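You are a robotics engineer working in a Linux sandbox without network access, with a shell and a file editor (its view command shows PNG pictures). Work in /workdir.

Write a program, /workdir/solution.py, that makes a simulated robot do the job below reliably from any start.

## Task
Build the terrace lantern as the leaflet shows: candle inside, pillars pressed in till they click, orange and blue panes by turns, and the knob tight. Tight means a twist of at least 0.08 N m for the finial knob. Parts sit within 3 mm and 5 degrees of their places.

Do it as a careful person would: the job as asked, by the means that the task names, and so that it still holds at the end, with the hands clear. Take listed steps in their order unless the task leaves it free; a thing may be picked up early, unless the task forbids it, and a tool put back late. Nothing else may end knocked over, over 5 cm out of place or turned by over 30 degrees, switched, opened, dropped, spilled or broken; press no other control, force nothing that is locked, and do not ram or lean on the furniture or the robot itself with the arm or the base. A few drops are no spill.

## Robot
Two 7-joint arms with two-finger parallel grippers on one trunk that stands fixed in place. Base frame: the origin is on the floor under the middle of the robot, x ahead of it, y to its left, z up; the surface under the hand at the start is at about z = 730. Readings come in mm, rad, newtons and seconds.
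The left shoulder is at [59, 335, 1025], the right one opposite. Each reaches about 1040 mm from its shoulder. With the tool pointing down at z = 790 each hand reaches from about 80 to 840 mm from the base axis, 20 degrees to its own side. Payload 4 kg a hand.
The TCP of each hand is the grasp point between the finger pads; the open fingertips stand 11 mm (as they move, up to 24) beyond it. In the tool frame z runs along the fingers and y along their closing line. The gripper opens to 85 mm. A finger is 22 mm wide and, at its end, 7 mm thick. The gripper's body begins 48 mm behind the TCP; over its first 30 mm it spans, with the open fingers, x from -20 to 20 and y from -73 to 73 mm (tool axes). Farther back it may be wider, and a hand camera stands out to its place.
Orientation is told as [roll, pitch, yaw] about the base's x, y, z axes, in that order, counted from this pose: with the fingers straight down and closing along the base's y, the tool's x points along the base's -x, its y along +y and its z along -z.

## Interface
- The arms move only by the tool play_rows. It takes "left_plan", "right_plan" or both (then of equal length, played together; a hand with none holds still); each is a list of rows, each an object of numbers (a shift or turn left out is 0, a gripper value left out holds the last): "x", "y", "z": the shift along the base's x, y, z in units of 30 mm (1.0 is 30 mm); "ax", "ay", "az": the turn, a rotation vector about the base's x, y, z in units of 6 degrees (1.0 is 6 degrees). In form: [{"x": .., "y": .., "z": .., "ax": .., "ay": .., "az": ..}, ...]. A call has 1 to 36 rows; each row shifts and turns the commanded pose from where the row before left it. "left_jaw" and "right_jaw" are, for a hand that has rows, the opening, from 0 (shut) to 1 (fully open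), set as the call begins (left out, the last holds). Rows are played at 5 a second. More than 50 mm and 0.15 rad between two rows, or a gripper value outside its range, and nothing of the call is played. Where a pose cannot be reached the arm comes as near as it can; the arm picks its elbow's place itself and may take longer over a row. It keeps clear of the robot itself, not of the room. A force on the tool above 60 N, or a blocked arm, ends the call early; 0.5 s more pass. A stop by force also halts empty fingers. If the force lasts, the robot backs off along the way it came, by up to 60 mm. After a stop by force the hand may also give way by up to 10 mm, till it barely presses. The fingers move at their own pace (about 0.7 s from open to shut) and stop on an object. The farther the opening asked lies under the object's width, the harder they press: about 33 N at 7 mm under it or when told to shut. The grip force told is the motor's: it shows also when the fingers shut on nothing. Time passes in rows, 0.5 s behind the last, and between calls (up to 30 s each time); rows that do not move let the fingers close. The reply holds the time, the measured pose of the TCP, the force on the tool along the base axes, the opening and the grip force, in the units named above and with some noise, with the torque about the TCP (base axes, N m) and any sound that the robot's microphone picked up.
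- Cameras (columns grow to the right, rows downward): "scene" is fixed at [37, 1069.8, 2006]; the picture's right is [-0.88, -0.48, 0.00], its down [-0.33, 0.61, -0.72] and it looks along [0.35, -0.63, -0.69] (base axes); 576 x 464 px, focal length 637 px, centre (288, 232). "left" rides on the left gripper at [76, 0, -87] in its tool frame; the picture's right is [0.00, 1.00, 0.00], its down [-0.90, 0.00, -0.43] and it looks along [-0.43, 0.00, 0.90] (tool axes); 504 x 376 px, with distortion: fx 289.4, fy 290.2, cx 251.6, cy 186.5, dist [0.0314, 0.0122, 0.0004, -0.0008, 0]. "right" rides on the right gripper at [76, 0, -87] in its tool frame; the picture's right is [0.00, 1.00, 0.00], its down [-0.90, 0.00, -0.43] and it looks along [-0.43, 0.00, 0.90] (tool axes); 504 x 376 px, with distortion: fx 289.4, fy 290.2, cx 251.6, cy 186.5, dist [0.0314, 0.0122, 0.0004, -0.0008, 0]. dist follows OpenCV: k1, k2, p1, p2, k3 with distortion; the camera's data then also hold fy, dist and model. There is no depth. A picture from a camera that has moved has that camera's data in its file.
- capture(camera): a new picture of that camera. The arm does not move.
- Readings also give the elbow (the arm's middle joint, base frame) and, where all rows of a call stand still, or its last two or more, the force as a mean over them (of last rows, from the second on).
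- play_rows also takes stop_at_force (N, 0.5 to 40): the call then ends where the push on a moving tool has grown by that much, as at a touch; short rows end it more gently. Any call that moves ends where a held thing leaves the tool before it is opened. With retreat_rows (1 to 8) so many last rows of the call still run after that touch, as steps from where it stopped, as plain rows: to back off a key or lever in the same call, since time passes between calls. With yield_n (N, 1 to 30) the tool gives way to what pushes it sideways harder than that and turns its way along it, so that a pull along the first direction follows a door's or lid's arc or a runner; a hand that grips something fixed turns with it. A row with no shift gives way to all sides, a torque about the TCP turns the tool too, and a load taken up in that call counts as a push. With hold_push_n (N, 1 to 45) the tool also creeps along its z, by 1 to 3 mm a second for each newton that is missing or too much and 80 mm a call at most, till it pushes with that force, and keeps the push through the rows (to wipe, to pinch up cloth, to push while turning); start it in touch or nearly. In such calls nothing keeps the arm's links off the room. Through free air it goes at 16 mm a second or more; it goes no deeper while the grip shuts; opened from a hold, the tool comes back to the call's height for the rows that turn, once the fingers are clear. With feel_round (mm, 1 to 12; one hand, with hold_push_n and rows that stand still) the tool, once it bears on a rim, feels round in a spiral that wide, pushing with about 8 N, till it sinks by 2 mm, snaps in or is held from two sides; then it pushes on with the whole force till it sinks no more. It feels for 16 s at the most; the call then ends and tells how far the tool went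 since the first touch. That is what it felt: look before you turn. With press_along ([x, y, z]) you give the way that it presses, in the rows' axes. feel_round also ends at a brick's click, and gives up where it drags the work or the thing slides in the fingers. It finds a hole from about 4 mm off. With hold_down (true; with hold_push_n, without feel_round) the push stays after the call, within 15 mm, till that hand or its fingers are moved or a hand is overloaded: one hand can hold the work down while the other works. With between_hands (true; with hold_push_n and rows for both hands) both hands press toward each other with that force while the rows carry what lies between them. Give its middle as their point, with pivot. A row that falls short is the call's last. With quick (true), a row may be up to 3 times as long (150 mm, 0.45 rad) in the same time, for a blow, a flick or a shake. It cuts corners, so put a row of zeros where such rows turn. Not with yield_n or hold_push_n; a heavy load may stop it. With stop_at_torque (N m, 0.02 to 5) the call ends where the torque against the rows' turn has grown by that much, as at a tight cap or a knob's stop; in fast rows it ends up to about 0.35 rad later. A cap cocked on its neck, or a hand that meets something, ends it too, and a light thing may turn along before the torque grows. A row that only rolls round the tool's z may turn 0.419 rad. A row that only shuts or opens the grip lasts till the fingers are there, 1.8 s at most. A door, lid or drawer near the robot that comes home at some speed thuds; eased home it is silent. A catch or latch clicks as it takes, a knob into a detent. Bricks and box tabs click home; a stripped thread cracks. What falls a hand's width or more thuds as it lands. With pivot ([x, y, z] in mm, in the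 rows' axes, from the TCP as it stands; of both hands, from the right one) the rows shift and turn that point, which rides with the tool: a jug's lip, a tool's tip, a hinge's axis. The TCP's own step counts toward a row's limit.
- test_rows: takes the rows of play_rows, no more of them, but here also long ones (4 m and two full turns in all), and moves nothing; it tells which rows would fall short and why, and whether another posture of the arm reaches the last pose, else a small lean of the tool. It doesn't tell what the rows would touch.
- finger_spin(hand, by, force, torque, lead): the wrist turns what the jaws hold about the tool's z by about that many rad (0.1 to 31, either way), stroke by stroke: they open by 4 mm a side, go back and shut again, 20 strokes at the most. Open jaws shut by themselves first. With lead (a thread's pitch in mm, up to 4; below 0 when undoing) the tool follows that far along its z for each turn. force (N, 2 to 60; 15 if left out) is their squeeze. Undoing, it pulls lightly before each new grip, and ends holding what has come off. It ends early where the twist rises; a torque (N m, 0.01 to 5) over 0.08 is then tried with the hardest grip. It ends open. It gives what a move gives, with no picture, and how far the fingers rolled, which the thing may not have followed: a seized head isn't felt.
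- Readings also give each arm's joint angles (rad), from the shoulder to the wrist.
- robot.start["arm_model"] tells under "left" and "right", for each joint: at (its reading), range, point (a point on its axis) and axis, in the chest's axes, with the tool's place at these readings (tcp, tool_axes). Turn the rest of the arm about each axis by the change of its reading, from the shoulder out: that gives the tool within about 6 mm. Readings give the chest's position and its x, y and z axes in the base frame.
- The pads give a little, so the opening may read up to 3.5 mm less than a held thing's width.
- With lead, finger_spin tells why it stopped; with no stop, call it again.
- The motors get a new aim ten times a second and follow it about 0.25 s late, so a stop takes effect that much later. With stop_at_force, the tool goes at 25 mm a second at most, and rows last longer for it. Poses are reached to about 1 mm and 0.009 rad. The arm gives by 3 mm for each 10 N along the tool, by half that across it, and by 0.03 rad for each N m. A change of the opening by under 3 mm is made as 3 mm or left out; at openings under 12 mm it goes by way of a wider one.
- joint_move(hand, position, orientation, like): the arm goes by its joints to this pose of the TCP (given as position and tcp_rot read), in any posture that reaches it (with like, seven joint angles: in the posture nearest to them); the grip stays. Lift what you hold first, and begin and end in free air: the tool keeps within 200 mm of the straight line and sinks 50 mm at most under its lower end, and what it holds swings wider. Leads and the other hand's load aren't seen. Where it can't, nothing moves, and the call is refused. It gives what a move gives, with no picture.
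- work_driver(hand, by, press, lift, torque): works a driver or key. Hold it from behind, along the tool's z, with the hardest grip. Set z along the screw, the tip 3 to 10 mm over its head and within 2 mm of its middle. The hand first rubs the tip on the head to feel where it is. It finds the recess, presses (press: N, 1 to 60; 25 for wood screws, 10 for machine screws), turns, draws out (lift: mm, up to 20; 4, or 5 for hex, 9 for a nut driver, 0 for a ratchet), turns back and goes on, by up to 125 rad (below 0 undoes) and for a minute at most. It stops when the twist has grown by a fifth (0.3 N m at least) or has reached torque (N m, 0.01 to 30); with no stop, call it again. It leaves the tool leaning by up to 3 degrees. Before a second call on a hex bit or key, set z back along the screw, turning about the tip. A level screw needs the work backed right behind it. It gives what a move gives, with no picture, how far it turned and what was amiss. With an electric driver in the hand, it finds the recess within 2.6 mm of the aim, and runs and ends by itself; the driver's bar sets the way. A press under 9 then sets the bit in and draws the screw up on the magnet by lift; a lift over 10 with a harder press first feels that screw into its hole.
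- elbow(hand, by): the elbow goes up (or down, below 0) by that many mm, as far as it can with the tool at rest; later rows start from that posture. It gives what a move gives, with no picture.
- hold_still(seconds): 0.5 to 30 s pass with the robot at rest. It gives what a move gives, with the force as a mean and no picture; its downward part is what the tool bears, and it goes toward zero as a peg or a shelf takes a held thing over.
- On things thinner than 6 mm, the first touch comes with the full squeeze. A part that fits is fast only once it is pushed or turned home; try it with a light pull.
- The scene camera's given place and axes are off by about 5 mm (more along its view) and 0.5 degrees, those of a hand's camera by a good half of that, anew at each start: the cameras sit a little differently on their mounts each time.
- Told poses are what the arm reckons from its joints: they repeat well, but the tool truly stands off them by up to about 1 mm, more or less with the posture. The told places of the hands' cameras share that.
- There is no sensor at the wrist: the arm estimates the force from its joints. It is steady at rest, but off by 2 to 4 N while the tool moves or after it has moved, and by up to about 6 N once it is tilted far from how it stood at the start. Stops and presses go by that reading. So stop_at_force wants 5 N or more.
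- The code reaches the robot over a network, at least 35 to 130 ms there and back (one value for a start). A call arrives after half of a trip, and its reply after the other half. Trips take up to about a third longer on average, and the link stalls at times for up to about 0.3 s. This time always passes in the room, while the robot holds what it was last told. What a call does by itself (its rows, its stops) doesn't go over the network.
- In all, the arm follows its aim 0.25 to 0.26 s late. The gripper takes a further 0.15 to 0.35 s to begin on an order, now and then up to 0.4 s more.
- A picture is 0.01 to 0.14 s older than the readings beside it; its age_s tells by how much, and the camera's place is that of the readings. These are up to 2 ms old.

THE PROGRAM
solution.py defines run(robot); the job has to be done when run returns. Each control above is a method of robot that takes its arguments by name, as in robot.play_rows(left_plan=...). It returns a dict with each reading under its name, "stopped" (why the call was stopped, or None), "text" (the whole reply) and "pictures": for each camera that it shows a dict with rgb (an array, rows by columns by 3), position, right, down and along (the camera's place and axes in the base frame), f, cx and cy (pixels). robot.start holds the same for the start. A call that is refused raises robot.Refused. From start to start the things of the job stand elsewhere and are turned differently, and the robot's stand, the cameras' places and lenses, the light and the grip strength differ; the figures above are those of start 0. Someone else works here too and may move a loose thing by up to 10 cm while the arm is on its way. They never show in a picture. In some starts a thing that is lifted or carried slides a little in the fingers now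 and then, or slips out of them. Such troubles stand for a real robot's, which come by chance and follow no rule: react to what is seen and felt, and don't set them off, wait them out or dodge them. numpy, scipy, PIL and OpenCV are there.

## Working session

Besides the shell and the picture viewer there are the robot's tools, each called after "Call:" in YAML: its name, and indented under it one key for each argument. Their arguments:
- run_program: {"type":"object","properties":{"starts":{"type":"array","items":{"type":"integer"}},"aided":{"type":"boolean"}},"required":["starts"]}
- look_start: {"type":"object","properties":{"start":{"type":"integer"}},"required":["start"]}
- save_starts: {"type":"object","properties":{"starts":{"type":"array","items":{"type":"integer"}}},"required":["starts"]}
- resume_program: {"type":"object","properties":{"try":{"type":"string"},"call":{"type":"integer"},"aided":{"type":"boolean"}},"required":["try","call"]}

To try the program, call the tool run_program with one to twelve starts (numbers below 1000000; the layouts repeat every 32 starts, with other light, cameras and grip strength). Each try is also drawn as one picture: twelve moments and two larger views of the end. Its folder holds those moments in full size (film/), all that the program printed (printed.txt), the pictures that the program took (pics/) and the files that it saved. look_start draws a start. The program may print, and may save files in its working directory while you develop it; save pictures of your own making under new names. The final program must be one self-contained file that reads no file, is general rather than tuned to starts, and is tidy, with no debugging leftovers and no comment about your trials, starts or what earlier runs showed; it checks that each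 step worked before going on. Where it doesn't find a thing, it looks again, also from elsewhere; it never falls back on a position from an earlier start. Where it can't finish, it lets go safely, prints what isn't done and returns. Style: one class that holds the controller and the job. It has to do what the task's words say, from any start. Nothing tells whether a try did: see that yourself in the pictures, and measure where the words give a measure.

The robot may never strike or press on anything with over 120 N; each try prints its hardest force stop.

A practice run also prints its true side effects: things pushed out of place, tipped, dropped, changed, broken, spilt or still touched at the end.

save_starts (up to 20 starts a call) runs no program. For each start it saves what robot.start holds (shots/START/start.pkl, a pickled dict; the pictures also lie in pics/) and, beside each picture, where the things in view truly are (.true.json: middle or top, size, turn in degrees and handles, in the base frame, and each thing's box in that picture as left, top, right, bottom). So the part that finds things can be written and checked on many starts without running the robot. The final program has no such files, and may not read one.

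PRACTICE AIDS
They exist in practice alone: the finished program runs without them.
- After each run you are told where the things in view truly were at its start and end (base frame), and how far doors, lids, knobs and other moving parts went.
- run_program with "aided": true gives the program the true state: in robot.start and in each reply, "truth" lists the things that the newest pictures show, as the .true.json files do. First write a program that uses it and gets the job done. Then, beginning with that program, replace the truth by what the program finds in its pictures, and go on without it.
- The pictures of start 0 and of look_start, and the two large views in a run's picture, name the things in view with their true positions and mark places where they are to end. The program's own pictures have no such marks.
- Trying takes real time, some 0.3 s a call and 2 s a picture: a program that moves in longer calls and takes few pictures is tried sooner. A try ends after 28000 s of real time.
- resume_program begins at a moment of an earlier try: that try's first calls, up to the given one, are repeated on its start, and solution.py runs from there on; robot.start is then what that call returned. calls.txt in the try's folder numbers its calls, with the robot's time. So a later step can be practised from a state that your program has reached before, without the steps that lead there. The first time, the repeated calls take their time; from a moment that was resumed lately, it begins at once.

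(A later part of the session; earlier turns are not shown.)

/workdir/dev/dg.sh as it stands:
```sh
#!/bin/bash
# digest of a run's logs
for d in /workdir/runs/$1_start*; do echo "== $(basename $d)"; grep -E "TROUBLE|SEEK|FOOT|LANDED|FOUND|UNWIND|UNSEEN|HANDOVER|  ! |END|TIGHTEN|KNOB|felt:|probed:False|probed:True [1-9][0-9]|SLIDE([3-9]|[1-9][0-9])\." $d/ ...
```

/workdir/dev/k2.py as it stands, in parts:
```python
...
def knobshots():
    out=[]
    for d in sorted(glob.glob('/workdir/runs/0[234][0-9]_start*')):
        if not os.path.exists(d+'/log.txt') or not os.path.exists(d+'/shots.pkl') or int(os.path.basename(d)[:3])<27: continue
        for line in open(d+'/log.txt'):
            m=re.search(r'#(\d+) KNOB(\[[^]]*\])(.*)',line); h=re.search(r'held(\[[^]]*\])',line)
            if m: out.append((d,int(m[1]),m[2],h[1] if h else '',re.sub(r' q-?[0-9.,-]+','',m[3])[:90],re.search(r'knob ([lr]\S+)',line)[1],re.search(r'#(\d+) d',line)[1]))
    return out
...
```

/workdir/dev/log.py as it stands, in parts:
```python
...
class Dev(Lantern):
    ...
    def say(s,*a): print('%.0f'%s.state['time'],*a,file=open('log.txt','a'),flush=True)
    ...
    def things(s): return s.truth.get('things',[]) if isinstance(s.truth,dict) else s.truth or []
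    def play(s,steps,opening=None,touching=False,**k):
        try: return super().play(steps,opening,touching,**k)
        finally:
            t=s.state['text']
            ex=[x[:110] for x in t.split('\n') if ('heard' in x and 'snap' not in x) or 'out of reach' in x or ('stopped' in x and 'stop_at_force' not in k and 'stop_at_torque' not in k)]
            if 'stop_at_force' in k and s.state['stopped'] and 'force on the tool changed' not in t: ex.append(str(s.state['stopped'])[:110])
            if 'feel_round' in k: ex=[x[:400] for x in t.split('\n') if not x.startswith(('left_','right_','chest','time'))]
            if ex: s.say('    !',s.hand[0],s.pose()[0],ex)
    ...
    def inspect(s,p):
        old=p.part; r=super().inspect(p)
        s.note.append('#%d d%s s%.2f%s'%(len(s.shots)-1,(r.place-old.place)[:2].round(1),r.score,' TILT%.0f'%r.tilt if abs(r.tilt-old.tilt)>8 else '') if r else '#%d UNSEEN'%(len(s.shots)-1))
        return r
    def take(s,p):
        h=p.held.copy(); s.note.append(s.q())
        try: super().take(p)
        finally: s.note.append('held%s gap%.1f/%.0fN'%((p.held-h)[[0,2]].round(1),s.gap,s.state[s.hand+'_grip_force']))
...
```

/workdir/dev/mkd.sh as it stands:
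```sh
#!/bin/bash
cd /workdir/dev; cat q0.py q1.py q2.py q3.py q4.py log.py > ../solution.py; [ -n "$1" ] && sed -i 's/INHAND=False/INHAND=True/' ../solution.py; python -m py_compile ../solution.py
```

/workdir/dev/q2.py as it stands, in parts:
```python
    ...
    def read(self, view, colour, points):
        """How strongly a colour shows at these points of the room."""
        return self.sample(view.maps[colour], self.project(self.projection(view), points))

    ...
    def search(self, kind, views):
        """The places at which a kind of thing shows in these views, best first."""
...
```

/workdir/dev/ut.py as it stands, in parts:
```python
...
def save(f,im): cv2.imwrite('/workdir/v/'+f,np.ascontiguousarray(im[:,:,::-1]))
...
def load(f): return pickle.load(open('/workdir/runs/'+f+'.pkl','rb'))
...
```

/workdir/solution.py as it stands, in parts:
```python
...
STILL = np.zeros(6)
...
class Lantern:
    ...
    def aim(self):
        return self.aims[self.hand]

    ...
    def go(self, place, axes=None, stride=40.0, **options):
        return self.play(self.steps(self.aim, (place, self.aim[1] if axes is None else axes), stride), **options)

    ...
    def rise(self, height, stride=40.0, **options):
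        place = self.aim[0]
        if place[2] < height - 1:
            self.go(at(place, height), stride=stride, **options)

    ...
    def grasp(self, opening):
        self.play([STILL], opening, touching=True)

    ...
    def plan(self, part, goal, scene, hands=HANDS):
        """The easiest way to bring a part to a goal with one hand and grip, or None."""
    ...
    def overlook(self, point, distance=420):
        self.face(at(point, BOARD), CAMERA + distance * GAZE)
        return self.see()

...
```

```bash
cd /workdir; dev/dg.sh 042 210 | grep -v -E "END|^[0-9]+ (blue|oran)E" | head -120
```

```text
== 042_start344
603 knob r-30/50>165/-40 #35 d[-1.3  0.4] s1.00 gap23.5/23N flip #36 under[0.4 0.3] tip-1 #38 KNOB[ 0.1 -0.5  0.7] at[0.2 0.1 0.7] end[0.2 0.1 0.7] flip
887 TIGHTEN right 20 120 #39 ....................!##
== 042_start345
372 oran l0/20>30/20 #27 d[0.3 2.1] s0.99 gap2.8/20N at[ 0.4 -0.3 15.6] #28 SLIDE-0.3 RIM[ 0.4 -0.3 15.6] probed:True 15s end[ 0.6  0.7 -0.3]
582 knob r56/50>-120/-40 #37 d[-1.2  1.4] s0.97 gap23.6/25N flip #38 under[ 0.8 -0.4] tip-7 #40 KNOB[-0.5  0.2  0.3] at[-0.8  0.5 -0.2] end[-0.8  0.5 -0.2] flip
1095 TIGHTEN left 25 90 #41 #...........................!..............!..!
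== 042_start346
98   SEEK candle [748.0829109  265.74956633 770.        ] #18
102   FOUND [690. 189. 770.] y0 t0 s0.84
102 cand l-15/20>-30/20 #17 UNSEEN
508 blue r-0/30>30/30 #35 d[ 0.1 -0.6] s0.99 gap2.9/22N at[-0.5  0.4 19.7] #36 SLIDE5.4 RIM[-0.5  0.4 19.7] probed:True 15s end[-0.4 -0.3  4.1]
544 blue r0/35>90/35 #37 d[-0.5 -0.6] s1.00 gap2.9/22N at[ 0.4  0.2 15.4] #38 SLIDE2.5 RIM[ 0.4  0.2 15.4] probed:True 10s end[ 0.8 -0.5  0.2]
612     ! r [607.7  -2.3 880.2] ['stopped in row 5 (right hand): the held thing left the tool
618   SEEK cowl [607.7  -2.3 880.2] #44
623   FOUND [628. -18. 750.] y0 t0 s1.00
623 TROUBLE cowl r30/20>30/20 #42 d[0.1 0.1] s1.00 gap44.0/26N RECOVER gap31.7 at[608.  -2. 880.] LANDED:False #43 UNSEEN stopped in row 5 (right hand): the held thing left the tool
681 knob r-30/50>165/-40 #48 d[-1.  1.] s1.00 gap23.5/27N flip #49 under[0.1 1.5] tip-4 #51 KNOB[ 0.3  0.  -0.2] at[ 0.6 -0.2  1. ] end[ 0.6 -0.2  1. ] flip
1031 TIGHTEN right 25 90 #52 ..............#....#.#..##!#!##!#
== 042_start347
108     ! l [675.  152.2 876.3] ['stopped in row 4 (left hand): the held thing left the tool
112 TROUBLE cup l-123/20>-30/20 #17 d[0.1 0.5] s0.91 gap40.0/32N RECOVER gap27.2 at[675. 152. 876.] LANDED:False #18 d[-1.1  1.5] s0.93 stopped in row 4 (left hand): the held thing left the tool
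444 oran r1/25>30/25 #29 d[1.  1.3] s0.96 gap2.8/28N at[-0.6  0.1 20.9] #30 SLIDE4.1 RIM[-0.6  0.1 20.9] probed:True 15s end[-0.1  0.2  6. ]
513     ! r [585.1 115.  982.4] ['stopped in row 5 (right hand): the held thing left the tool
517   SEEK blue pane [585.1 115.  982.4] #35
522   FOUND [595. 117. 797.] y91 t0 s0.98
522 TROUBLE blue r1/30>30/30 #33 d[ 0.5 -0.1] s1.00 gap2.8/28N RECOVER gap0.0 at[585. 115. 982.] LANDED:False #34 UNSEEN stopped in row 5 (right hand): the held thing left the tool
524   SEEK blue pane [595.30145    117.19847932 797.        ] #38
528   FOUND [627. 118. 797.] y91 t0 s0.97
528 blue r1/30>30/30 #37 UNSEEN
558 TROUBLE blue r1/30>30/30 #40 d[3.6 0.2] s0.68 gap3.2/28N RECOVER gap3.2 at[ 718. -107.  899.] #41 d[-0.  -0.1] s0.64 the hand does not get to its place
604 blue r1/30>30/30 #42 d[ 0.6 -1. ] s1.00 gap2.8/27N at[-0.2  0.  21. ] #43 SLIDE1.7 RIM[-0.2  0.  21. ] probed:True 24s end[-1.2  1.   4.8]
620 TROUBLE blue l-1/25>-90/25 #44 d[0.8 1.1] s0.68 gap0.0/27N RECOVER gap0.0 at[626. 120. 849.] LANDED:False #45 d[0.5 0.1] s0.68 the blue pane is not in the fingers
630 TROUBLE blue l-1/25>-90/25 #46 d[-0. -0.] s0.69 gap0.0/27N RECOVER gap0.0 at[627. 119. 850.] LANDED:False #47 d[0.  0.2] s0.68 the blue pane is not in the fingers
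647 TROUBLE blue r-1/30>90/30 #48 d[-0. -1.] s0.66 gap0.0/26N RECOVER gap0.0 at[626. 119. 847.] LANDED:False #49 d[ 0.  -0.2] s0.66 the blue pane is not in the fingers
660 TROUBLE blue r-1/30>90/30 #50 d[0.  0.2] s0.66 gap0.0/27N RECOVER gap0.0 at[625. 118. 848.] LANDED:False #51 d[0. 0.] s0.66 the blue pane is not in the fingers
680 TROUBLE blue l-1/25>-90/25 #52 d[-0.1  1. ] s0.70 gap0.0/27N RECOVER gap0.0 at[626. 119. 848.] LANDED:False #53 d[-1.9 -0.2] s0.67 the blue pane is not in the fingers
692 TROUBLE blue l-1/25>-90/25 #54 d[0.  0.1] s0.68 gap0.0/27N RECOVER gap0.0 at[624. 119. 849.] LANDED:False #55 d[0.  0.1] s0.68 the blue pane is not in the fingers
695   SEEK blue pane [629.55948147 119.09640311 797.        ] #57
701   FOUND [674. 118. 797.] y89 t0 s0.96
715 TROUBLE blue l-1/25>-90/25 #59 d[0.9 0. ] s0.92 gap0.0/26N RECOVER gap0.0 at[670. 118. 849.] LANDED:False #60 d[1.4 0.4] s0.95 the blue pane is not in the fingers
== 042_start348
207     ! r [788.   18.1 829.4]  went since the first touch: [-0.3, 0.6, -11.4]', 'heard: snap'
210 pill r-15/30>15/30 #20 d[ 0.5 -0.4] s1.00 gap9.8/27N at[ 0.5 -0.1 10.5] #21 SLIDE-0.7 RIM[ 0.5 -0.1 10.5] felt:True c end[ 0.1  0.5 -0.5]
400 oran l1/25>30/25 #29 d[-0.1  2.3] s0.97 gap2.7/22N at[ 0.4 -0.2 16.3] #30 SLIDE1.0 RIM[ 0.4 -0.2 16.3] probed:True 10s end[-0.5 -0.4  0.1]
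458 blue l0/30>-30/30 #32 d[-0.7  0.5] s1.00 gap2.7/22N at[-0.   0.5 14.8] #33 SLIDE0.7 RIM[-0.   0.5 14.8] probed:True 10s end[-1.   0.8 -0.1]
610 knob r-30/50>165/-40 #39 d[0.7 3.5] s1.00 gap23.8/27N flip #40 under[ 0.7 -0.2] tip-3 #42 KNOB[-0.5  0.  -0.3] at[0.3 0.1 0.8] end[0.3 0.1 0.8] flip
950 TIGHTEN right 25 90 #43 ...#.........#.......#...##!#!#
== 042_start349
383 oran r1/40>90/40 #26 d[0.1 0.4] s1.00 gap2.9/28N at[ 0.1 -0.2 15. ] #27 SLIDE-2.8 RIM[ 0.1 -0.2 15. ] probed:True 15s end[0.8 0.1 0.3]
423 oran l3/20>30/20 #28 d[0.2 0.5] s0.98 gap2.9/29N at[ 0.2 -0.7 16.1] #29 SLIDE1.6 RIM[ 0.2 -0.7 16.1] probed:True 10s end[-0.3 -1.1  0.2]
482 blue l1/25>-30/25 #31 d[0.6 0.5] s1.00 gap2.9/29N at[ 0.4  0.2 15.9] #32 SLIDE1.0 RIM[ 0.4  0.2 15.9] probed:True 10s end[-0.7  1.6 -0.2]
629 knob r30/50>-120/-40 #39 d[-2.7 -3.2] s1.00 gap23.8/34N flip #40 under[ 0.2 -0.2] tip-4 #42 KNOB[ 1.5 -0.4 -0.4] at[ 0.5 -0.2  1.4] end[ 0.5 -0.2  1.4] flip
943 TIGHTEN right 20 120 #43 ..................#!!!#!#!#
== 042_start350
529 knob l-31/50>135/-40 #37 d[-0.1 -1.1] s0.98 gap23.5/33N flip #38 under[-0.9 -1.1] tip-6 #40 KNOB[-1.8  0.8 -2.3] at[ 0.5 -0.4  0.4] end[ 0.5 -0.4  0.4] flip
834 TIGHTEN left 20 120 #41 ..................#!!!#!!!#
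== 042_start351
156     ! r [601.3  36.9 892.1] ['stopped in row 5 (right hand): the held thing left the tool
157     ! r [601.2  37.  892.2] ['heard: thud']
160   SEEK knob [601.3  36.9 892.1] #20
207 TROUBLE ~knob r1/0>150/0 #18 d[0.8 1.6] s0.97 gap23.5/40N RECOVER gap12.0 at[601.  37. 892.] LANDED:False #19 UNSEEN the knob is not to be seen
== 042_start352
337 oran r1/40>90/40 #24 d[ 0.5 -0. ] s0.99 gap2.8/34N at[-0.5 -0.1 16.5] #25 SLIDE2.4 RIM[-0.5 -0.1 16.5] probed:True 15s end[-0.1 -0.   0.6]
374 oran l0/20>30/20 #26 d[-0.   1.9] s0.93 gap2.8/34N at[-0.   0.5 16.1] #27 SLIDE2.4 RIM[-0.   0.5 16.1] probed:True 10s end[-0.2 -0.2  0. ]
604 knob r70/45>-120/-45 #36 d[-1.   0.7] s0.98 gap23.6/39N flip #37 under[1.3 1.3] tip-6 #39 KNOB[-1.3 -0.8 -0.2] at[ 0.4 -0.4  0.4] end[ 0.4 -0.4  0.4] flip
914 TIGHTEN right 20 120 #40 ..................#!!!!#!###
== 042_start353
408 blue l-0/25>-30/25 #27 d[0.4 1. ] s1.00 gap2.9/36N at[ 0.2  0.1 16. ] #28 SLIDE1.1 RIM[ 0.2  0.1 16. ] probed:True 15s end[ 1.1 -1.6  0. ]
449 blue r0/30>30/30 #29 d[0.3 0.1] s0.99 gap2.9/36N at[ 0.2 -0.5 16.1] #30 SLIDE1.1 RIM[ 0.2 -0.5 16.1] probed:True 10s end[1.4 0.3 0.4]
488 blue l-0/20>-90/20 #31 d[-0.8  0.8] s0.97 gap2.9/35N at[ 0.8  0.6 15.7] #32 SLIDE1.2 RIM[ 0.8  0.6 15.7] probed:True 10s end[ 0.  -1.4  0.1]
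539   SEEK cowl [523.7 -98.2 771.9] #36
545   FOUND [550. -98. 750.] y0 t0 s1.00
545 TROUBLE cowl r15/12>30/12 #34 d[ 0.7 -0.4] s1.00 gap31.9/0N RECOVER gap31.9 at[524. -98. 772.] LANDED:False #35 UNSEEN the cowl is not in the fingers
606 knob r105/50>-120/-40 #40 d[-0.9 -0.9] s0.97 gap23.6/41N flip #41 under[-0.1  1.4] tip-1 #43 KNOB[-0.7 -0.2  0.7] at[ 0.6 -0.6 -0.3] end[ 0.6 -0.6 -0.3] flip
892 TIGHTEN right 20 120 #44 ...#................#!.
== 042_start354
141     ! r [ 559.  -101.8  899. ] ['stopped in row 5 (right hand): the held thing left the tool
145   SEEK knob [ 559.  -101.8  899. ] #20
151   FOUND [569. -59. 757.] y261 t90 s0.96
151 TROUBLE ~knob r75/0>150/0 #18 d[ 0.1 -0.6] s0.87 gap23.6/40N RECOVER gap12.0 at[ 559. -102.  899.] LANDED:False #19 UNSEEN stopped in row 5 (right hand): the held thing left the tool
462 blue r1/30>30/30 #32 d[-0.3  0.1] s1.00 gap2.8/35N at[-0.4  0.1 19.5] #33 SLIDE5.0 RIM[-0.4  0.1 19.5] probed:True 15s end[-0.4 -0.   4.2]
508     ! r [ 775.1 -259.9  959. ] ['stopped in row 6 (right hand): the held thing left the tool
512 TROUBLE roof r9/20>15/20 #35 d[-0.3  0.6] s0.84 gap28.0/40N RECOVER gap16.0 at[ 775. -260.  959.] LANDED:False #36 d[ 1.1 -0.3] s0.79 stopped in row 6 (right hand): the held thing left the tool
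605 knob r77/35>-120/-35 #41 d[0.  0.3] s0.95 gap23.6/40N flip #42 under[1.4 1. ] tip1 #44 KNOB[-1.7 -0.2  0.4] at[-0.2 -0.8  0.3] end[-0.2 -0.8  0.3] flip
897 TIGHTEN right 20 120 #45 ....#..............#!.#!#
== 042_start355
553 knob l-30/50>135/-40 #35 d[ 0.  -0.1] s1.00 gap23.5/32N flip #36 under[ 0.2 -0.4] tip-4 #38 KNOB[-0.8 -0.4  0.6] at[-0.4  0.6 -0.4] end[-0.4  0.6 -0.4] flip
830 TIGHTEN left 15 120 #39 ..................##.!##
```

```bash
cd /workdir && sed -E 's/ q-?[0-9.,-]+//g' runs/042_start351/log.txt | cut -c1-400
```

```text
27 base left [743.1  90.2 755. ] -0.15 [-1.7 -0.4  2.7]
51 base right [743.4  89.8 755. ] -0.16 [-3.   1.2 -0.8]
56 found roof(811,-161,y53,t0,s0.99) cup(583,186,y0,t0,s1.00) cand(749,365,y0,t0,s1.00) cowl(748,214,y0,t0,s1.00) knob(595,35,y1,t90,s1.00) ppppppooobbb 0.54
101 cup r0/25>30/25 #16 d[-0.6  0. ] s1.00 held[-0.1 -0.1] gap40.1/40N at[0.6 0.2 0.1] end[0.6 0.2 0.1]
132 cand l0/20>-15/20 #17 d[-0.6  0. ] s0.82 held[ 0.2 -0.1] gap30.0/40N at[ 0.1  0.6 -0.1] end[ 0.1  0.6 -0.1]
156     ! r [601.3  36.9 892.1] ['stopped in row 5 (right hand): the held thing left the tool; the commanded pose is now the measured one']
157     ! r [601.2  37.  892.2] ['heard: thud']
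160   SEEK knob [601.3  36.9 892.1] #20
207 TROUBLE ~knob r1/0>150/0 #18 d[0.8 1.6] s0.97 held[ 0. -0.] gap23.5/40N RECOVER gap12.0 at[601.  37. 892.] LANDED:False #19 UNSEEN the knob is not to be seen
211 END cpu 27
```

```bash
cd /workdir/dev && cat > pm.py <<'EOF'
import sys,pickle,cv2,numpy as np
from PIL import Image
run=sys.argv[1]; S=pickle.load(open(f'/workdir/runs/{run}/shots.pkl','rb')); idx=eval('list(%s)'%sys.argv[2]); cols=int(sys.argv[3]); sc=float(sys.argv[4]); out=sys.argv[5] if len(sys.argv)>5 else 'a.png'
ims=[]
for i in idx:
    if i>=len(S): continue
    im=cv2.resize(np.ascontiguousarray(S[i]['shot']['rgb'][::-1,::-1] if 0 else S[i]['shot']['rgb']),None,fx=sc,fy=sc,interpolation=cv2.INTER_AREA if sc<1 else cv2.INTER_CUBIC); cv2.putText(im,'#%d %s'%(i,S[i]['hand'][0]),(3,14),0,0.5,(255,255,0),1); ims.append(im)
while len(ims)%cols: ims.append(ims[0]*0)
Image.fromarray(np.vstack([np.hstack(ims[i:i+cols]) for i in range(0,len(ims),cols)])).save('/workdir/v/'+out)
EOF
python pm.py 042_start351 "[18,19,20,21,22,23,24,25,26,27,28,29]" 4 0.8
```

```text
(no output)
```

View /workdir/v/a.png

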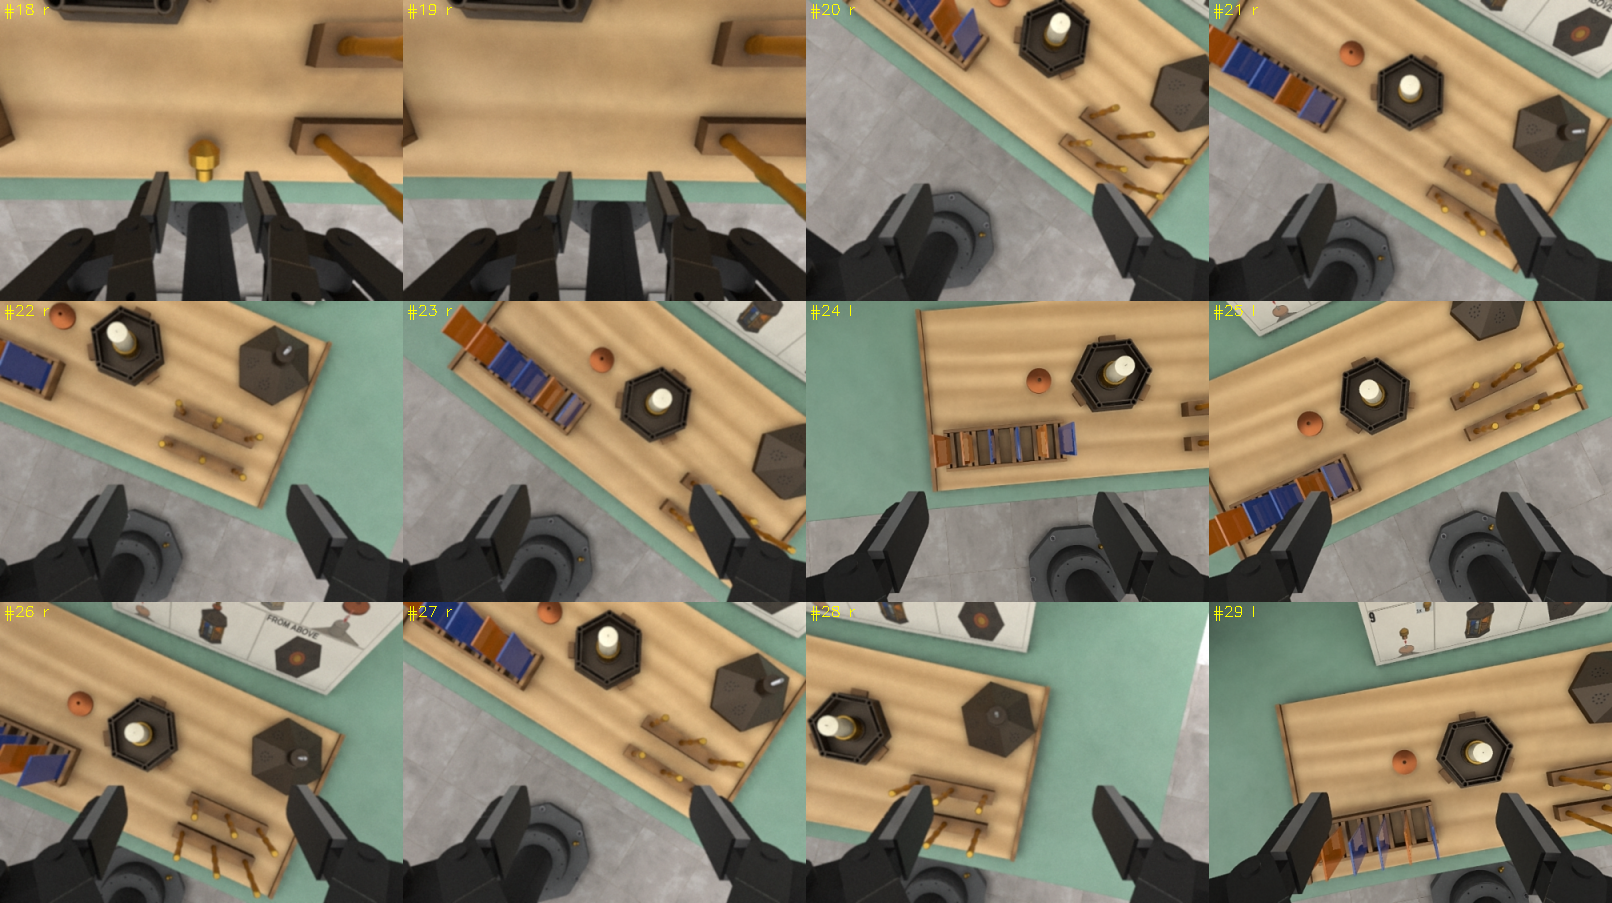

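```bash
cd /workdir/dev && python pm.py 042_start347 "[33,34,35,36,37,38,39,40,41,42,44,58]" 4 0.8; sed -E 's/ q-?[0-9.,-]+//g' ../runs/042_start347/log.txt | awk '$1>=440 && $1<=606' | cut -c1-330
```

```text
444 oran r1/25>30/25 #29 d[1.  1.3] s0.96 held[ 0.1 -0.1] gap2.8/28N at[-0.6  0.1 20.9] #30 SLIDE4.1 RIM[-0.6  0.1 20.9] probed:True 15s end[-0.1  0.2  6. ]
474 oran l2/20>-30/20 #31 d[-0.1  2.1] s0.96 held[-0.  -0.2] gap2.8/28N at[ 0.7 -0.6 -0.1] end[ 0.7 -0.6 -0.1]
498 blue l0/30>-30/30 #32 d[-0.5  0.1] s0.97 held[ 0.2 -0.2] gap2.8/28N at[ 0.2 -0.8 -0.2] end[ 0.2 -0.8 -0.2]
513     ! r [585.1 115.  982.4] ['stopped in row 5 (right hand): the held thing left the tool; the commanded pose is now the measured one']
517   SEEK blue pane [585.1 115.  982.4] #35
522   FOUND [595. 117. 797.] y91 t0 s0.98
522 TROUBLE blue r1/30>30/30 #33 d[ 0.5 -0.1] s1.00 held[-0.  -0.2] gap2.8/28N RECOVER gap0.0 at[585. 115. 982.] LANDED:False #34 UNSEEN stopped in row 5 (right hand): the held thing left the tool; the commanded pose is now the measured one
524   SEEK blue pane [595.30145    117.19847932 797.        ] #38
528   FOUND [627. 118. 797.] y91 t0 s0.97
528 blue r1/30>30/30 #37 UNSEEN
558 TROUBLE blue r1/30>30/30 #40 d[3.6 0.2] s0.68 held[-0.2 -0.5] gap3.2/28N RECOVER gap3.2 at[ 718. -107.  899.] #41 d[-0.  -0.1] s0.64 the hand does not get to its place
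604 blue r1/30>30/30 #42 d[ 0.6 -1. ] s1.00 held[-0.2  0. ] gap2.8/27N at[-0.2  0.  21. ] #43 SLIDE1.7 RIM[-0.2  0.  21. ] probed:True 24s end[-1.2  1.   4.8]
```

View /workdir/v/a.png

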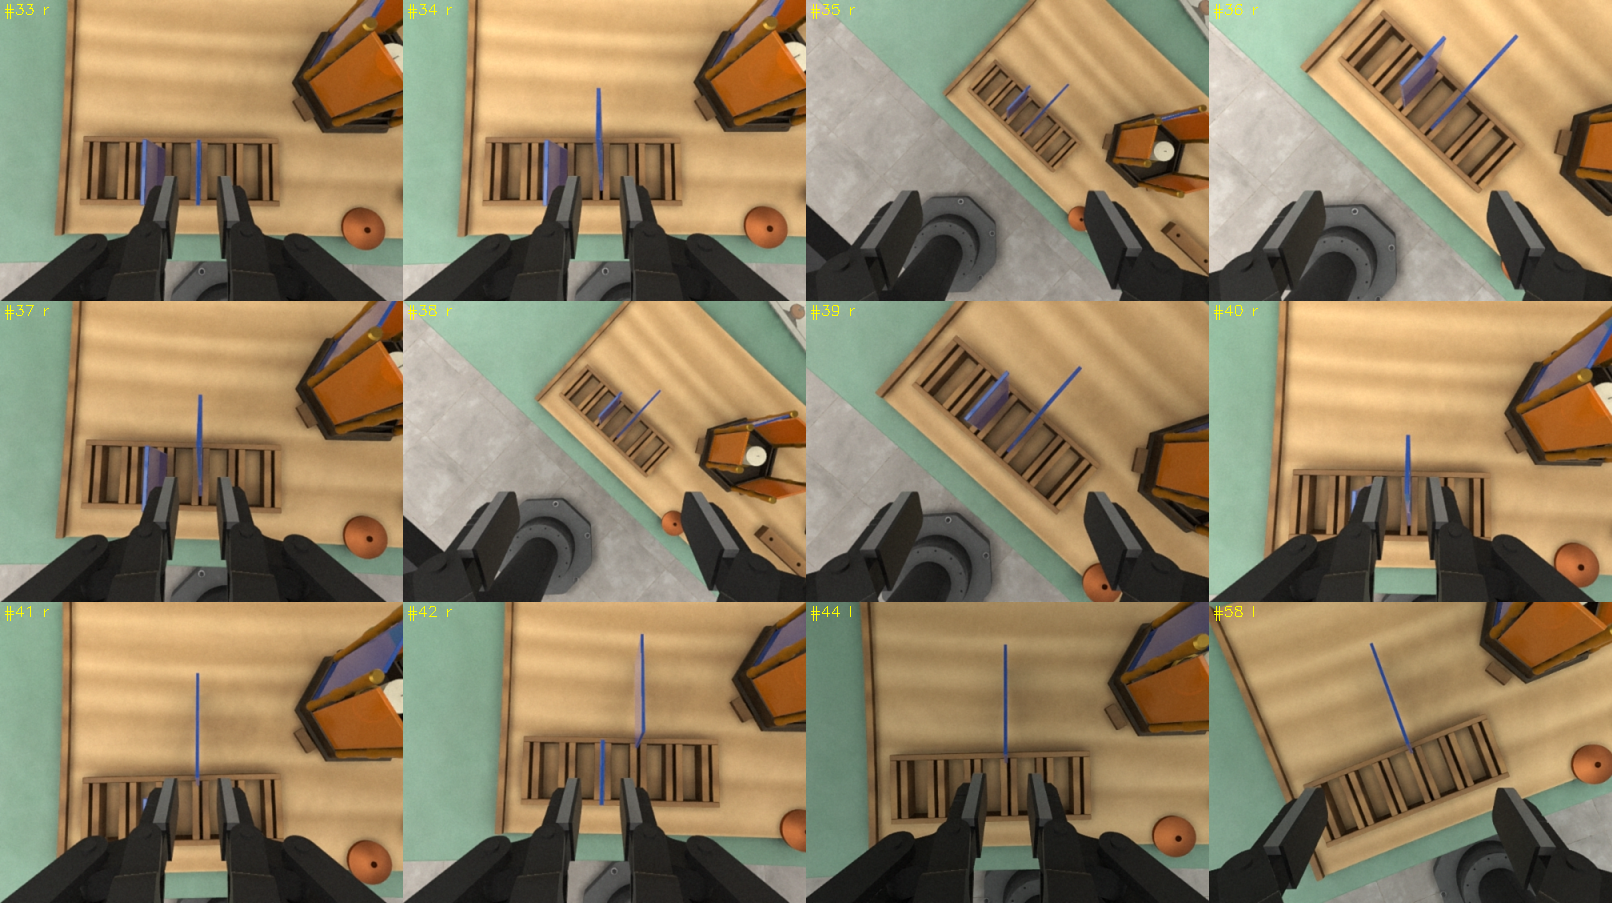

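```bash
cd /workdir && python3 - <<'EOF'
import glob,re,os
n=0
for d in sorted(glob.glob('runs/0[1-4][0-9]_start*')):
    r=int(os.path.basename(d)[:3])
    if r<18 or r in(23,24,25,32,33,37,41) or not os.path.exists(d+'/log.txt'): continue
    n+=1; L=open(d+'/log.txt').read().split('\n'); ok=not open(d+'/printed.txt').read().strip()
    for i,l in enumerate(L):
        if 'TROUBLE' in l and ('left the tool' in l or 'not in the fingers' in l) and 'INJECT' not in l:
            m=re.search(r'TROUBLE (\S+) (\S+)',l); f=[x for x in L[max(0,i-3):i] if 'FOUND' in x]; a=re.search(r'at\[([^]]*)\] (flip )?LANDED:(\w+)',l)
            if 'left the tool' in l: print(os.path.basename(d),m[1],m[2][:7],a and ' '.join(a[1].split()),'|',re.sub(r'^\d+ +FOUND','',f[-1]) if f else 'UNSEEN' if 'UNSEEN' in l else 'in place','OK' if ok else 'FAIL')
print(n)
EOF
```

```text
020_start109 cup l-17/20 None | in place FAIL
020_start109 roof r22/25> None | in place FAIL
022_start134 pill r15/20> None |  [ 810. -127.  750.] y453 t90 s0.99 FAIL
027_start181 ~knob l-142/6 None |  [575. 101. 757.] y152 t90 s0.98 OK
027_start185 blue l0/25>- None | in place OK
029_start219 cowl r30/12> 530. -65. 934. | in place OK
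029_start223 cup l0/16>- 583. 185. 802. |  [750. 364. 770.] y0 t0 s1.00 OK
031_start259 blue l-0/20> 585. 240. 956. |  [588. 278. 798.] y269 t131 s0.92 OK
031_start263 roof r27/25> 764. -182. 920. | in place OK
034_start268 blue l-0/25> 632. 165. 955. | in place OK
034_start270 cowl l-44/16 618. 106. 781. | in place OK
034_start277 roof l-30/25 731. -73. 842. | in place OK
035_start281 cup l15/20> 748. 239. 900. | in place OK
035_start283 ~pill l-76/12 605. 14. 1000. |  [783. 230. 750.] y323 t90 s0.93 FAIL
035_start287 knob l-30/50 606. 36. 794. |  [630.  40. 757.] y143 t90 s0.98 OK
038_start321 cowl r15/12> 522. -99. 790. | in place OK
042_start346 cowl r30/20> 608. -2. 880. |  [628. -18. 750.] y0 t0 s1.00 OK
042_start347 cup l-123/2 675. 152. 876. | in place FAIL
042_start347 blue r1/30>3 585. 115. 982. |  [595. 117. 797.] y91 t0 s0.98 FAIL
042_start354 ~knob r75/0>1 559. -102. 899. |  [569. -59. 757.] y261 t90 s0.96 OK
042_start354 roof r9/20>1 775. -260. 959. | in place OK
100
```

```bash
cd /workdir && for s in 344 345 348 353; do echo -n "$s: "; awk '{printf "%s/%s ",$1,$3}' runs/042_start$s/winds.txt; echo; done
```

```text
344: 120/-0.13 120/-0.03 120/-0.04 120/-0.03 120/-0.07 120/0.04 120/-0.01 120/0.08 120/0.11 120/0.02 120/-0.04 120/0.05 120/-0.05 120/-0.03 120/0.03 120/0.01 120/0.02 120/-0.05 120/0.04 120/0.11 23/-0.04 115/-0.02 76/-0.03 
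345: 90/0.22 90/-0.02 90/0.04 90/0.04 90/-0.05 90/0.12 90/0.11 90/0.12 90/0.05 90/-0.04 90/0.03 90/0.11 90/0.03 90/0.09 90/-0.10 90/0.09 90/-0.07 90/-0.09 90/0.04 90/0.03 90/-0.10 90/0.09 90/-0.00 90/-0.08 90/0.03 90/0.17 90/0.07 90/0.06 19/-0.02 90/0.11 90/0.06 90/0.12 90/0.12 90/0.09 90/0.14 90/0.01 90/0.10 90/0.07 90/0.06 90/0.13 90/0.08 90/0.10 90/0.10 20/-0.13 90/0.10 90/0.14 23/-0.06 
348: 90/0.11 90/-0.06 90/0.12 90/0.31 90/0.02 90/-0.10 90/0.03 90/0.09 90/-0.03 90/-0.07 90/-0.05 90/0.03 90/-0.11 90/0.29 90/-0.09 90/-0.07 90/-0.11 90/0.01 90/-0.03 90/-0.08 90/-0.17 90/0.20 90/0.17 90/0.08 90/0.12 32/0.01 83/-0.03 14/-0.01 90/0.24 14/0.02 64/-0.12 
353: 120/0.09 120/-0.04 120/0.11 39/-0.05 120/-0.14 120/0.02 120/0.01 120/0.09 120/0.07 120/-0.05 120/0.02 120/0.03 120/0.01 120/-0.02 120/0.08 120/-0.12 120/-0.07 120/0.02 120/0.08 120/0.10 120/0.29 16/0.03 120/0.14 
```

```bash
cd /workdir && python3 - <<'EOF'
import glob,re,os,numpy as np
R=[]
for d in sorted(glob.glob('runs/0[2-4][0-9]_start*')):
    if not os.path.exists(d+'/winds.txt') or int(os.path.basename(d)[:3])<27: continue
    W=np.loadtxt(d+'/winds.txt',ndmin=2); log=open(d+'/log.txt').read(); m=re.findall(r'TIGHTEN (\w+) (\d+) (\d+)',log)[-1]
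    g=re.findall(r'gap[\d.]+/(\d+)N',''.join(l for l in log.split('\n') if re.match(r'\d+ ~?(knob|cup|cand|roof|cowl|pill) '+m[0][0],l)))
    full=W[:,0]>float(m[2])-3; late=np.cumsum(W[:,0])>2300
    t=W[late&full,2]
    R.append((np.mean(t) if len(t) else 9,len(t),int((late&~full).sum()),m[0][0],m[1],m[2],g[-1] if g else '?',os.path.basename(d)))
for r in sorted(R):
    if r[0]<9 and r[1]>=2: print('%.2f n%d stopped%d %s lean%s %s %sN %s'%r)
print(len(R))
EOF
```

```text
0.08 n23 stopped6 r lean20 120 21N 029_start192
0.09 n2 stopped2 r lean25 90 41N 034_start268
0.10 n19 stopped3 l lean25 90 25N 042_start345
0.11 n2 stopped2 l lean25 120 30N 034_start270
0.11 n3 stopped5 l lean15 120 22N 029_start215
0.11 n4 stopped1 l lean25 120 29N 031_start264
0.11 n3 stopped1 r lean20 120 25N 035_start280
0.11 n2 stopped3 r lean20 120 38N 031_start267
0.12 n2 stopped5 l lean25 90 28N 031_start265
0.17 n8 stopped5 l lean25 90 24N 027_start201
0.18 n3 stopped1 r lean20 120 41N 042_start353
0.18 n3 stopped3 r lean25 90 34N 029_start218
0.18 n2 stopped1 l lean15 120 28N 034_start277
0.18 n2 stopped1 r lean20 120 28N 035_start294
0.19 n2 stopped3 l lean20 120 22N 034_start273
0.19 n6 stopped1 l lean25 90 22N 029_start205
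0.19 n3 stopped1 l lean30 90 24N 034_start276
0.19 n3 stopped1 r lean20 120 27N 038_start331
0.20 n2 stopped4 l lean25 90 25N 035_start281
0.21 n4 stopped0 l lean25 90 32N 034_start269
0.22 n2 stopped0 r lean20 120 24N 027_start182
0.27 n2 stopped1 r lean20 120 26N 027_start184
60
```

```bash
cd /workdir/dev && mkdir -p old/v042 && cp q?.py log.py old/v042/ && cat > x11.py <<'EOF'

class Cock(Dev):
    def build(s,goals):
        rng=np.random.default_rng(int(s.bases['left'].place.sum())); rec=[]
        panes=sorted([p for p in s.loose if 'pane' in p.kind],key=lambda p:p.place[1])
        for k,p in enumerate(panes):
            try:
                g=[g for g in goals if g.kind==p.kind][1]; plan=s.plan(p,g,s.loose+s.fixed)
                if not plan or plan.grip.drop: s.say('noplan',k); continue
                r=s.inspect(plan)
                if not r: s.say('unseen',k); continue
                plan.part=r; s.take(plan); s.rise(s.aim[0][2]+25,stride=6)
                dx=rng.choice([-9,-5,5,9,14]); s.go(s.aim[0]+[dx,0,rng.uniform(10,70)],stride=20); s.play([STILL]); s.grasp(22); s.play([STILL]*4)
                n=len(s.shots)
                for sh in ([-60,0,0],[-60,120,0],[-60,-120,0]):
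                    with suppress(Stuck): s.overlook(p.place+sh,270)
                T=[t for t in s.things() if 'pane' in t['name']]; t=min(T,key=lambda t:np.linalg.norm(np.array(t['centre'])-p.place))
                s.say('DROP',k,p.kind,dx,'#%d-%d'%(n,len(s.shots)),(np.array(t['centre'])-p.place).round(0),{a:t[a] for a in t if a not in('name','centre','box')})
                rec.append(dict(k=k,part=p,shots=range(n,len(s.shots)),loose=list(s.loose),fixed=list(s.fixed),bases=s.bases))
            except Trouble as e: s.say('TROUBLE',k,e); s.grasp(22); s.rise(1000)
        pickle.dump([{**r,'part':vars(r['part']),'loose':[vars(x) for x in r['loose']],'fixed':[vars(x) for x in r['fixed']],'bases':{h:vars(b) for h,b in r['bases'].items()}} for r in rec],open('rec.pkl','wb'))
def run(robot):
    Cock(robot).run()
EOF
./mkd.sh && cat x11.py >> ../solution.py
```

```text
(no output)
```

Call:
run_program:
  starts: [347,345,355]
  aided: true

```text
start 347: the program ran to its end; ended at 173 s after 130 calls; force stops 0; side effects: lantern pane1 broken; lantern pane5 broken; picture: runs/043_start347/film.png
truly, at the start (base frame, mm): candle cup middle [506.0, 181.0, 750.0], turned -100.0 degrees; candle middle [699.0, 215.0, 770.0], turned -90.0 degrees; orange glass pane middle [589.0, 230.0, 797.0], turned 0.0 degrees; blue glass pane middle [589.0, 154.0, 797.0], turned 0.0 degrees; orange glass pane middle [589.0, 192.0, 797.0], turned 0.0 degrees; blue glass pane middle [589.0, 116.0, 797.0], turned 0.0 degrees; orange glass pane middle [589.0, 78.0, 797.0], turned 0.0 degrees; blue glass pane middle [589.0, 40.0, 797.0], turned 0.0 degrees; lantern roof middle [734.0, -275.0, 786.0], turned -90.0 degrees; copper cowl middle [529.0, -64.0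, 749.0], turned 114.0 degrees; lantern pillar middle [564.0, -195.0, 799.0], turned -90.0 degrees; lantern pillar middle [564.0, -255.0, 799.0], turned -90.0 degrees; lantern pillar middle [564.0, -315.0, 799.0], turned -90.0 degrees; lantern pillar middle [624.0, -195.0, 799.0], turned -90.0 degrees; lantern pillar middle [624.0, -255.0, 799.0], turned -90.0 degrees; lantern pillar middle [624.0, -315.0, 799.0], turned -90.0 degrees
truly, at the end (base frame, mm): candle cup middle [506.0, 181.0, 750.0], turned -99.0 degrees; candle middle [699.0, 215.0, 770.0], turned -90.0 degrees; orange glass pane middle [580.0, 229.0, 817.0], turned -3.0 degrees; orange glass pane middle [655.0, 192.0, 780.0], turned 180.0 degrees; blue glass pane middle [589.0, 117.0, 797.0], turned 0.0 degrees; orange glass pane middle [601.0, 99.0, 812.0], turned 1.0 degrees; lantern roof middle [734.0, -275.0, 786.0], turned -90.0 degrees; copper cowl middle [529.0, -64.0, 749.0], turned 114.0 degrees; lantern pillar middle [564.0, -255.0, 799.0], turned -90.0 degrees; lantern pillar middle [564.0, -315.0, 799.0], turned -90.0 degrees

start 345: the program ran to its end; ended at 191 s after 145 calls; force stops 0; side effects: lantern pane1 on the floor; picture: runs/043_start345/film.png
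truly, at the start (base frame, mm): candle cup middle [749.0, 240.0, 756.0], turned -90.0 degrees; candle middle [749.0, 315.0, 770.0], turned -90.0 degrees; orange glass pane middle [639.0, 330.0, 797.0], turned 0.0 degrees; blue glass pane middle [639.0, 254.0, 797.0], turned 0.0 degrees; orange glass pane middle [639.0, 292.0, 797.0], turned 0.0 degrees; blue glass pane middle [639.0, 216.0, 797.0], turned 0.0 degrees; orange glass pane middle [639.0, 178.0, 797.0], turned 0.0 degrees; blue glass pane middle [639.0, 140.0, 797.0], turned 0.0 degrees; lantern roof middle [783.0, -191.0, 786.0], turned -168.0 degrees; copper cowl middle [749.0, 165.0, 749.0], turned -90.0 degrees; lantern pillar middle [614.0, -95.0, 799.0], turned -90.0 degrees; lantern pillar middle [614.0, -155.0, 799.0], turned -90.0 degrees; lantern pillar middle [614.0, -215.0, 799.0], turned -90.0 degrees; lantern pillar middle [674.0, -95.0, 799.0], turned -90.0 degrees; lantern pillar middle [674.0, -155.0, 799.0], turned -90.0 degrees; lantern pillar middle [674.0, -215.0, 799.0], turned -90.0 degrees
truly, at the end (base frame, mm): candle cup middle [750.0, 240.0, 756.0], turned -91.0 degrees; candle middle [749.0, 315.0, 770.0], turned -90.0 degrees; orange glass pane middle [762.0, 336.0, 768.0], turned 10.0 degrees; blue glass pane middle [81.0, 276.0, 1.0], turned -115.0 degrees; orange glass pane middle [648.0, 235.0, 770.0], turned -9.0 degrees; blue glass pane middle [662.0, 144.0, 770.0], turned -6.0 degrees; orange glass pane middle [702.0, 184.0, 766.0], turned 127.0 degrees; blue glass pane middle [572.0, 139.0, 774.0], turned 180.0 degrees; lantern roof middle [783.0, -191.0, 786.0], turned -168.0 degrees; copper cowl middle [749.0, 165.0, 749.0], turned -90.0 degrees; lantern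 pillar middle [614.0, -95.0, 799.0], turned -90.0 degrees; lantern pillar middle [614.0, -155.0, 799.0], turned -90.0 degrees; lantern pillar middle [614.0, -215.0, 799.0], turned -90.0 degrees; lantern pillar middle [674.0, -95.0, 799.0], turned -90.0 degrees; lantern pillar middle [674.0, -155.0, 799.0], turned -90.0 degrees; lantern pillar middle [674.0, -215.0, 799.0], turned -90.0 degrees

start 355: the program ran to its end; ended at 167 s after 129 calls; force stops 0; side effects: none; picture: runs/043_start355/film.png
truly, at the start (base frame, mm): candle cup middle [583.0, 113.0, 756.0], turned 152.0 degrees; candle middle [670.0, 446.0, 770.0], turned -91.0 degrees; orange glass pane middle [589.0, 430.0, 797.0], turned 0.0 degrees; blue glass pane middle [589.0, 354.0, 797.0], turned 0.0 degrees; orange glass pane middle [589.0, 392.0, 797.0], turned 0.0 degrees; blue glass pane middle [589.0, 316.0, 797.0], turned 0.0 degrees; orange glass pane middle [589.0, 278.0, 797.0], turned 0.0 degrees; blue glass pane middle [589.0, 240.0, 797.0], turned 0.0 degrees; lantern roof middle [734.0, -120.0, 786.0], turned 58.0 degrees; copper cowl middle [526.0, 290.0, 749.0], turned 78.0 degrees; lantern pillar middle [564.0, 5.0, 799.0], turned -90.0 degrees; lantern pillar middle [564.0, -55.0, 799.0], turned -90.0 degrees; lantern pillar middle [564.0, -115.0, 799.0], turned -90.0 degrees; lantern pillar middle [624.0, 5.0, 799.0], turned -90.0 degrees; lantern pillar middle [624.0, -55.0, 799.0], turned -90.0 degrees; lantern pillar middle [624.0, -115.0, 799.0], turned -90.0 degrees
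truly, at the end (base frame, mm): candle cup middle [583.0, 113.0, 756.0], turned 152.0 degrees; candle middle [670.0, 446.0, 770.0], turned -91.0 degrees; orange glass pane middle [585.0, 430.0, 797.0], turned 0.0 degrees; blue glass pane middle [712.0, 349.0, 768.0], turned 7.0 degrees; orange glass pane middle [644.0, 392.0, 783.0], turned 180.0 degrees; blue glass pane middle [589.0, 317.0, 797.0], turned 0.0 degrees; orange glass pane middle [601.0, 300.0, 813.0], turned 0.0 degrees; blue glass pane middle [595.0, 240.0, 797.0], turned 0.0 degrees; copper cowl middle [526.0, 290.0, 749.0], turned 78.0 degrees; lantern pillar middle [564.0, 5.0, 799.0], turned -90.0 degrees; lantern pillar middle [564.0, -55.0, 799.0], turned -90.0 degrees; lantern pillar middle [564.0, -115.0, 799.0], turned -90.0 degrees; lantern pillar middle [624.0, -115.0, 799.0], turned -90.0 degrees; finial knob middle [556.0, 51.0, 757.0], turned 98.0 degrees
```

```bash
cd /workdir && for d in runs/043_*; do echo == $d; grep -E "DROP|TROUBLE|noplan|unseen|heard" $d/log.txt | cut -c1-170; done; cd dev; python - <<'EOF'
import subprocess
subprocess.run('python pm.py 043_start355 "[17,18,19,21,22,23,25,26,27,29,30,31,33,34,35,37,38,39]" 6 0.5',shell=True)
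EOF
```

```text
== runs/043_start345
85 DROP 0 blue pane 14 #17-20 [-1. 39.  0.] {'size': [46.0, 3.0, 104.0], 'yaw': 0.0, 'tilt': 0, 'foot_top_z': [745.0, 849.0]}
103 DROP 1 orange pane -9 #21-24 [-1. 40.  0.] {'size': [46.0, 3.0, 104.0], 'yaw': 0.0, 'tilt': 0, 'foot_top_z': [745.0, 849.0]}
128 DROP 2 blue pane 14 #25-28 [-1. 39.  0.] {'size': [46.0, 3.0, 104.0], 'yaw': 0.0, 'tilt': 0, 'foot_top_z': [745.0, 849.0]}
148 DROP 3 blue pane 9 #29-32 [-1. 38.  0.] {'size': [46.0, 3.0, 104.0], 'yaw': 0.0, 'tilt': 0, 'foot_top_z': [745.0, 849.0]}
164     ! l [550.7 405.3 903.9] ['heard: thud']
166 DROP 4 orange pane 14 #33-36 [-1. 41.  0.] {'size': [46.0, 3.0, 104.0], 'yaw': 0.0, 'tilt': 0, 'foot_top_z': [745.0, 849.0]}
188 DROP 5 orange pane 14 #37-40 [  8. -92. -27.] {'size': [46.0, 3.0, 104.0], 'yaw': -9.0, 'tilt': 86, 'foot_top_z': [765.0, 775.0]}
== runs/043_start347
80     ! r [599.3  40.2 942.3] ['heard: crash']
85 DROP 0 blue pane 14 #17-20 [-1. 38.  0.] {'size': [46.0, 3.0, 104.0], 'yaw': 0.0, 'tilt': 0, 'foot_top_z': [745.0, 849.0]}
103 DROP 1 orange pane 14 #21-24 [11. 22. 15.] {'size': [46.0, 3.0, 104.0], 'yaw': 1.0, 'tilt': 24, 'foot_top_z': [763.0, 861.0]}
105 unseen 2
120     ! r [594.2 153.8 932. ] ['heard: crash']
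126 DROP 3 blue pane 9 #26-29 [-2. 37.  0.] {'size': [46.0, 3.0, 104.0], 'yaw': 0.0, 'tilt': 0, 'foot_top_z': [745.0, 849.0]}
144 DROP 4 orange pane -9 #30-33 [-2. 40.  0.] {'size': [46.0, 3.0, 104.0], 'yaw': 0.0, 'tilt': 0, 'foot_top_z': [745.0, 849.0]}
170 DROP 5 orange pane -9 #34-37 [-10.   1.  20.] {'size': [46.0, 3.0, 104.0], 'yaw': -3.0, 'tilt': 0, 'foot_top_z': [765.0, 869.0]}
== runs/043_start355
89 DROP 0 blue pane 5 #17-20 [4. 1. 0.] {'size': [46.0, 3.0, 104.0], 'yaw': 0.0, 'tilt': 0, 'foot_top_z': [745.0, 849.0]}
107 DROP 1 orange pane 9 #21-24 [10. 23. 16.] {'size': [46.0, 3.0, 104.0], 'yaw': 0.0, 'tilt': 23, 'foot_top_z': [765.0, 862.0]}
109 unseen 2
128 DROP 3 blue pane 14 #26-29 [ -2. -37.   0.] {'size': [46.0, 3.0, 104.0], 'yaw': 0.0, 'tilt': 2, 'foot_top_z': [745.0, 849.0]}
144 DROP 4 orange pane -9 #30-33 [-2. 41.  0.] {'size': [46.0, 3.0, 104.0], 'yaw': 0.0, 'tilt': 0, 'foot_top_z': [745.0, 849.0]}
164 DROP 5 orange pane -5 #34-37 [-6.  3.  0.] {'size': [46.0, 3.0, 104.0], 'yaw': 0.0, 'tilt': 0, 'foot_top_z': [745.0, 849.0]}
```

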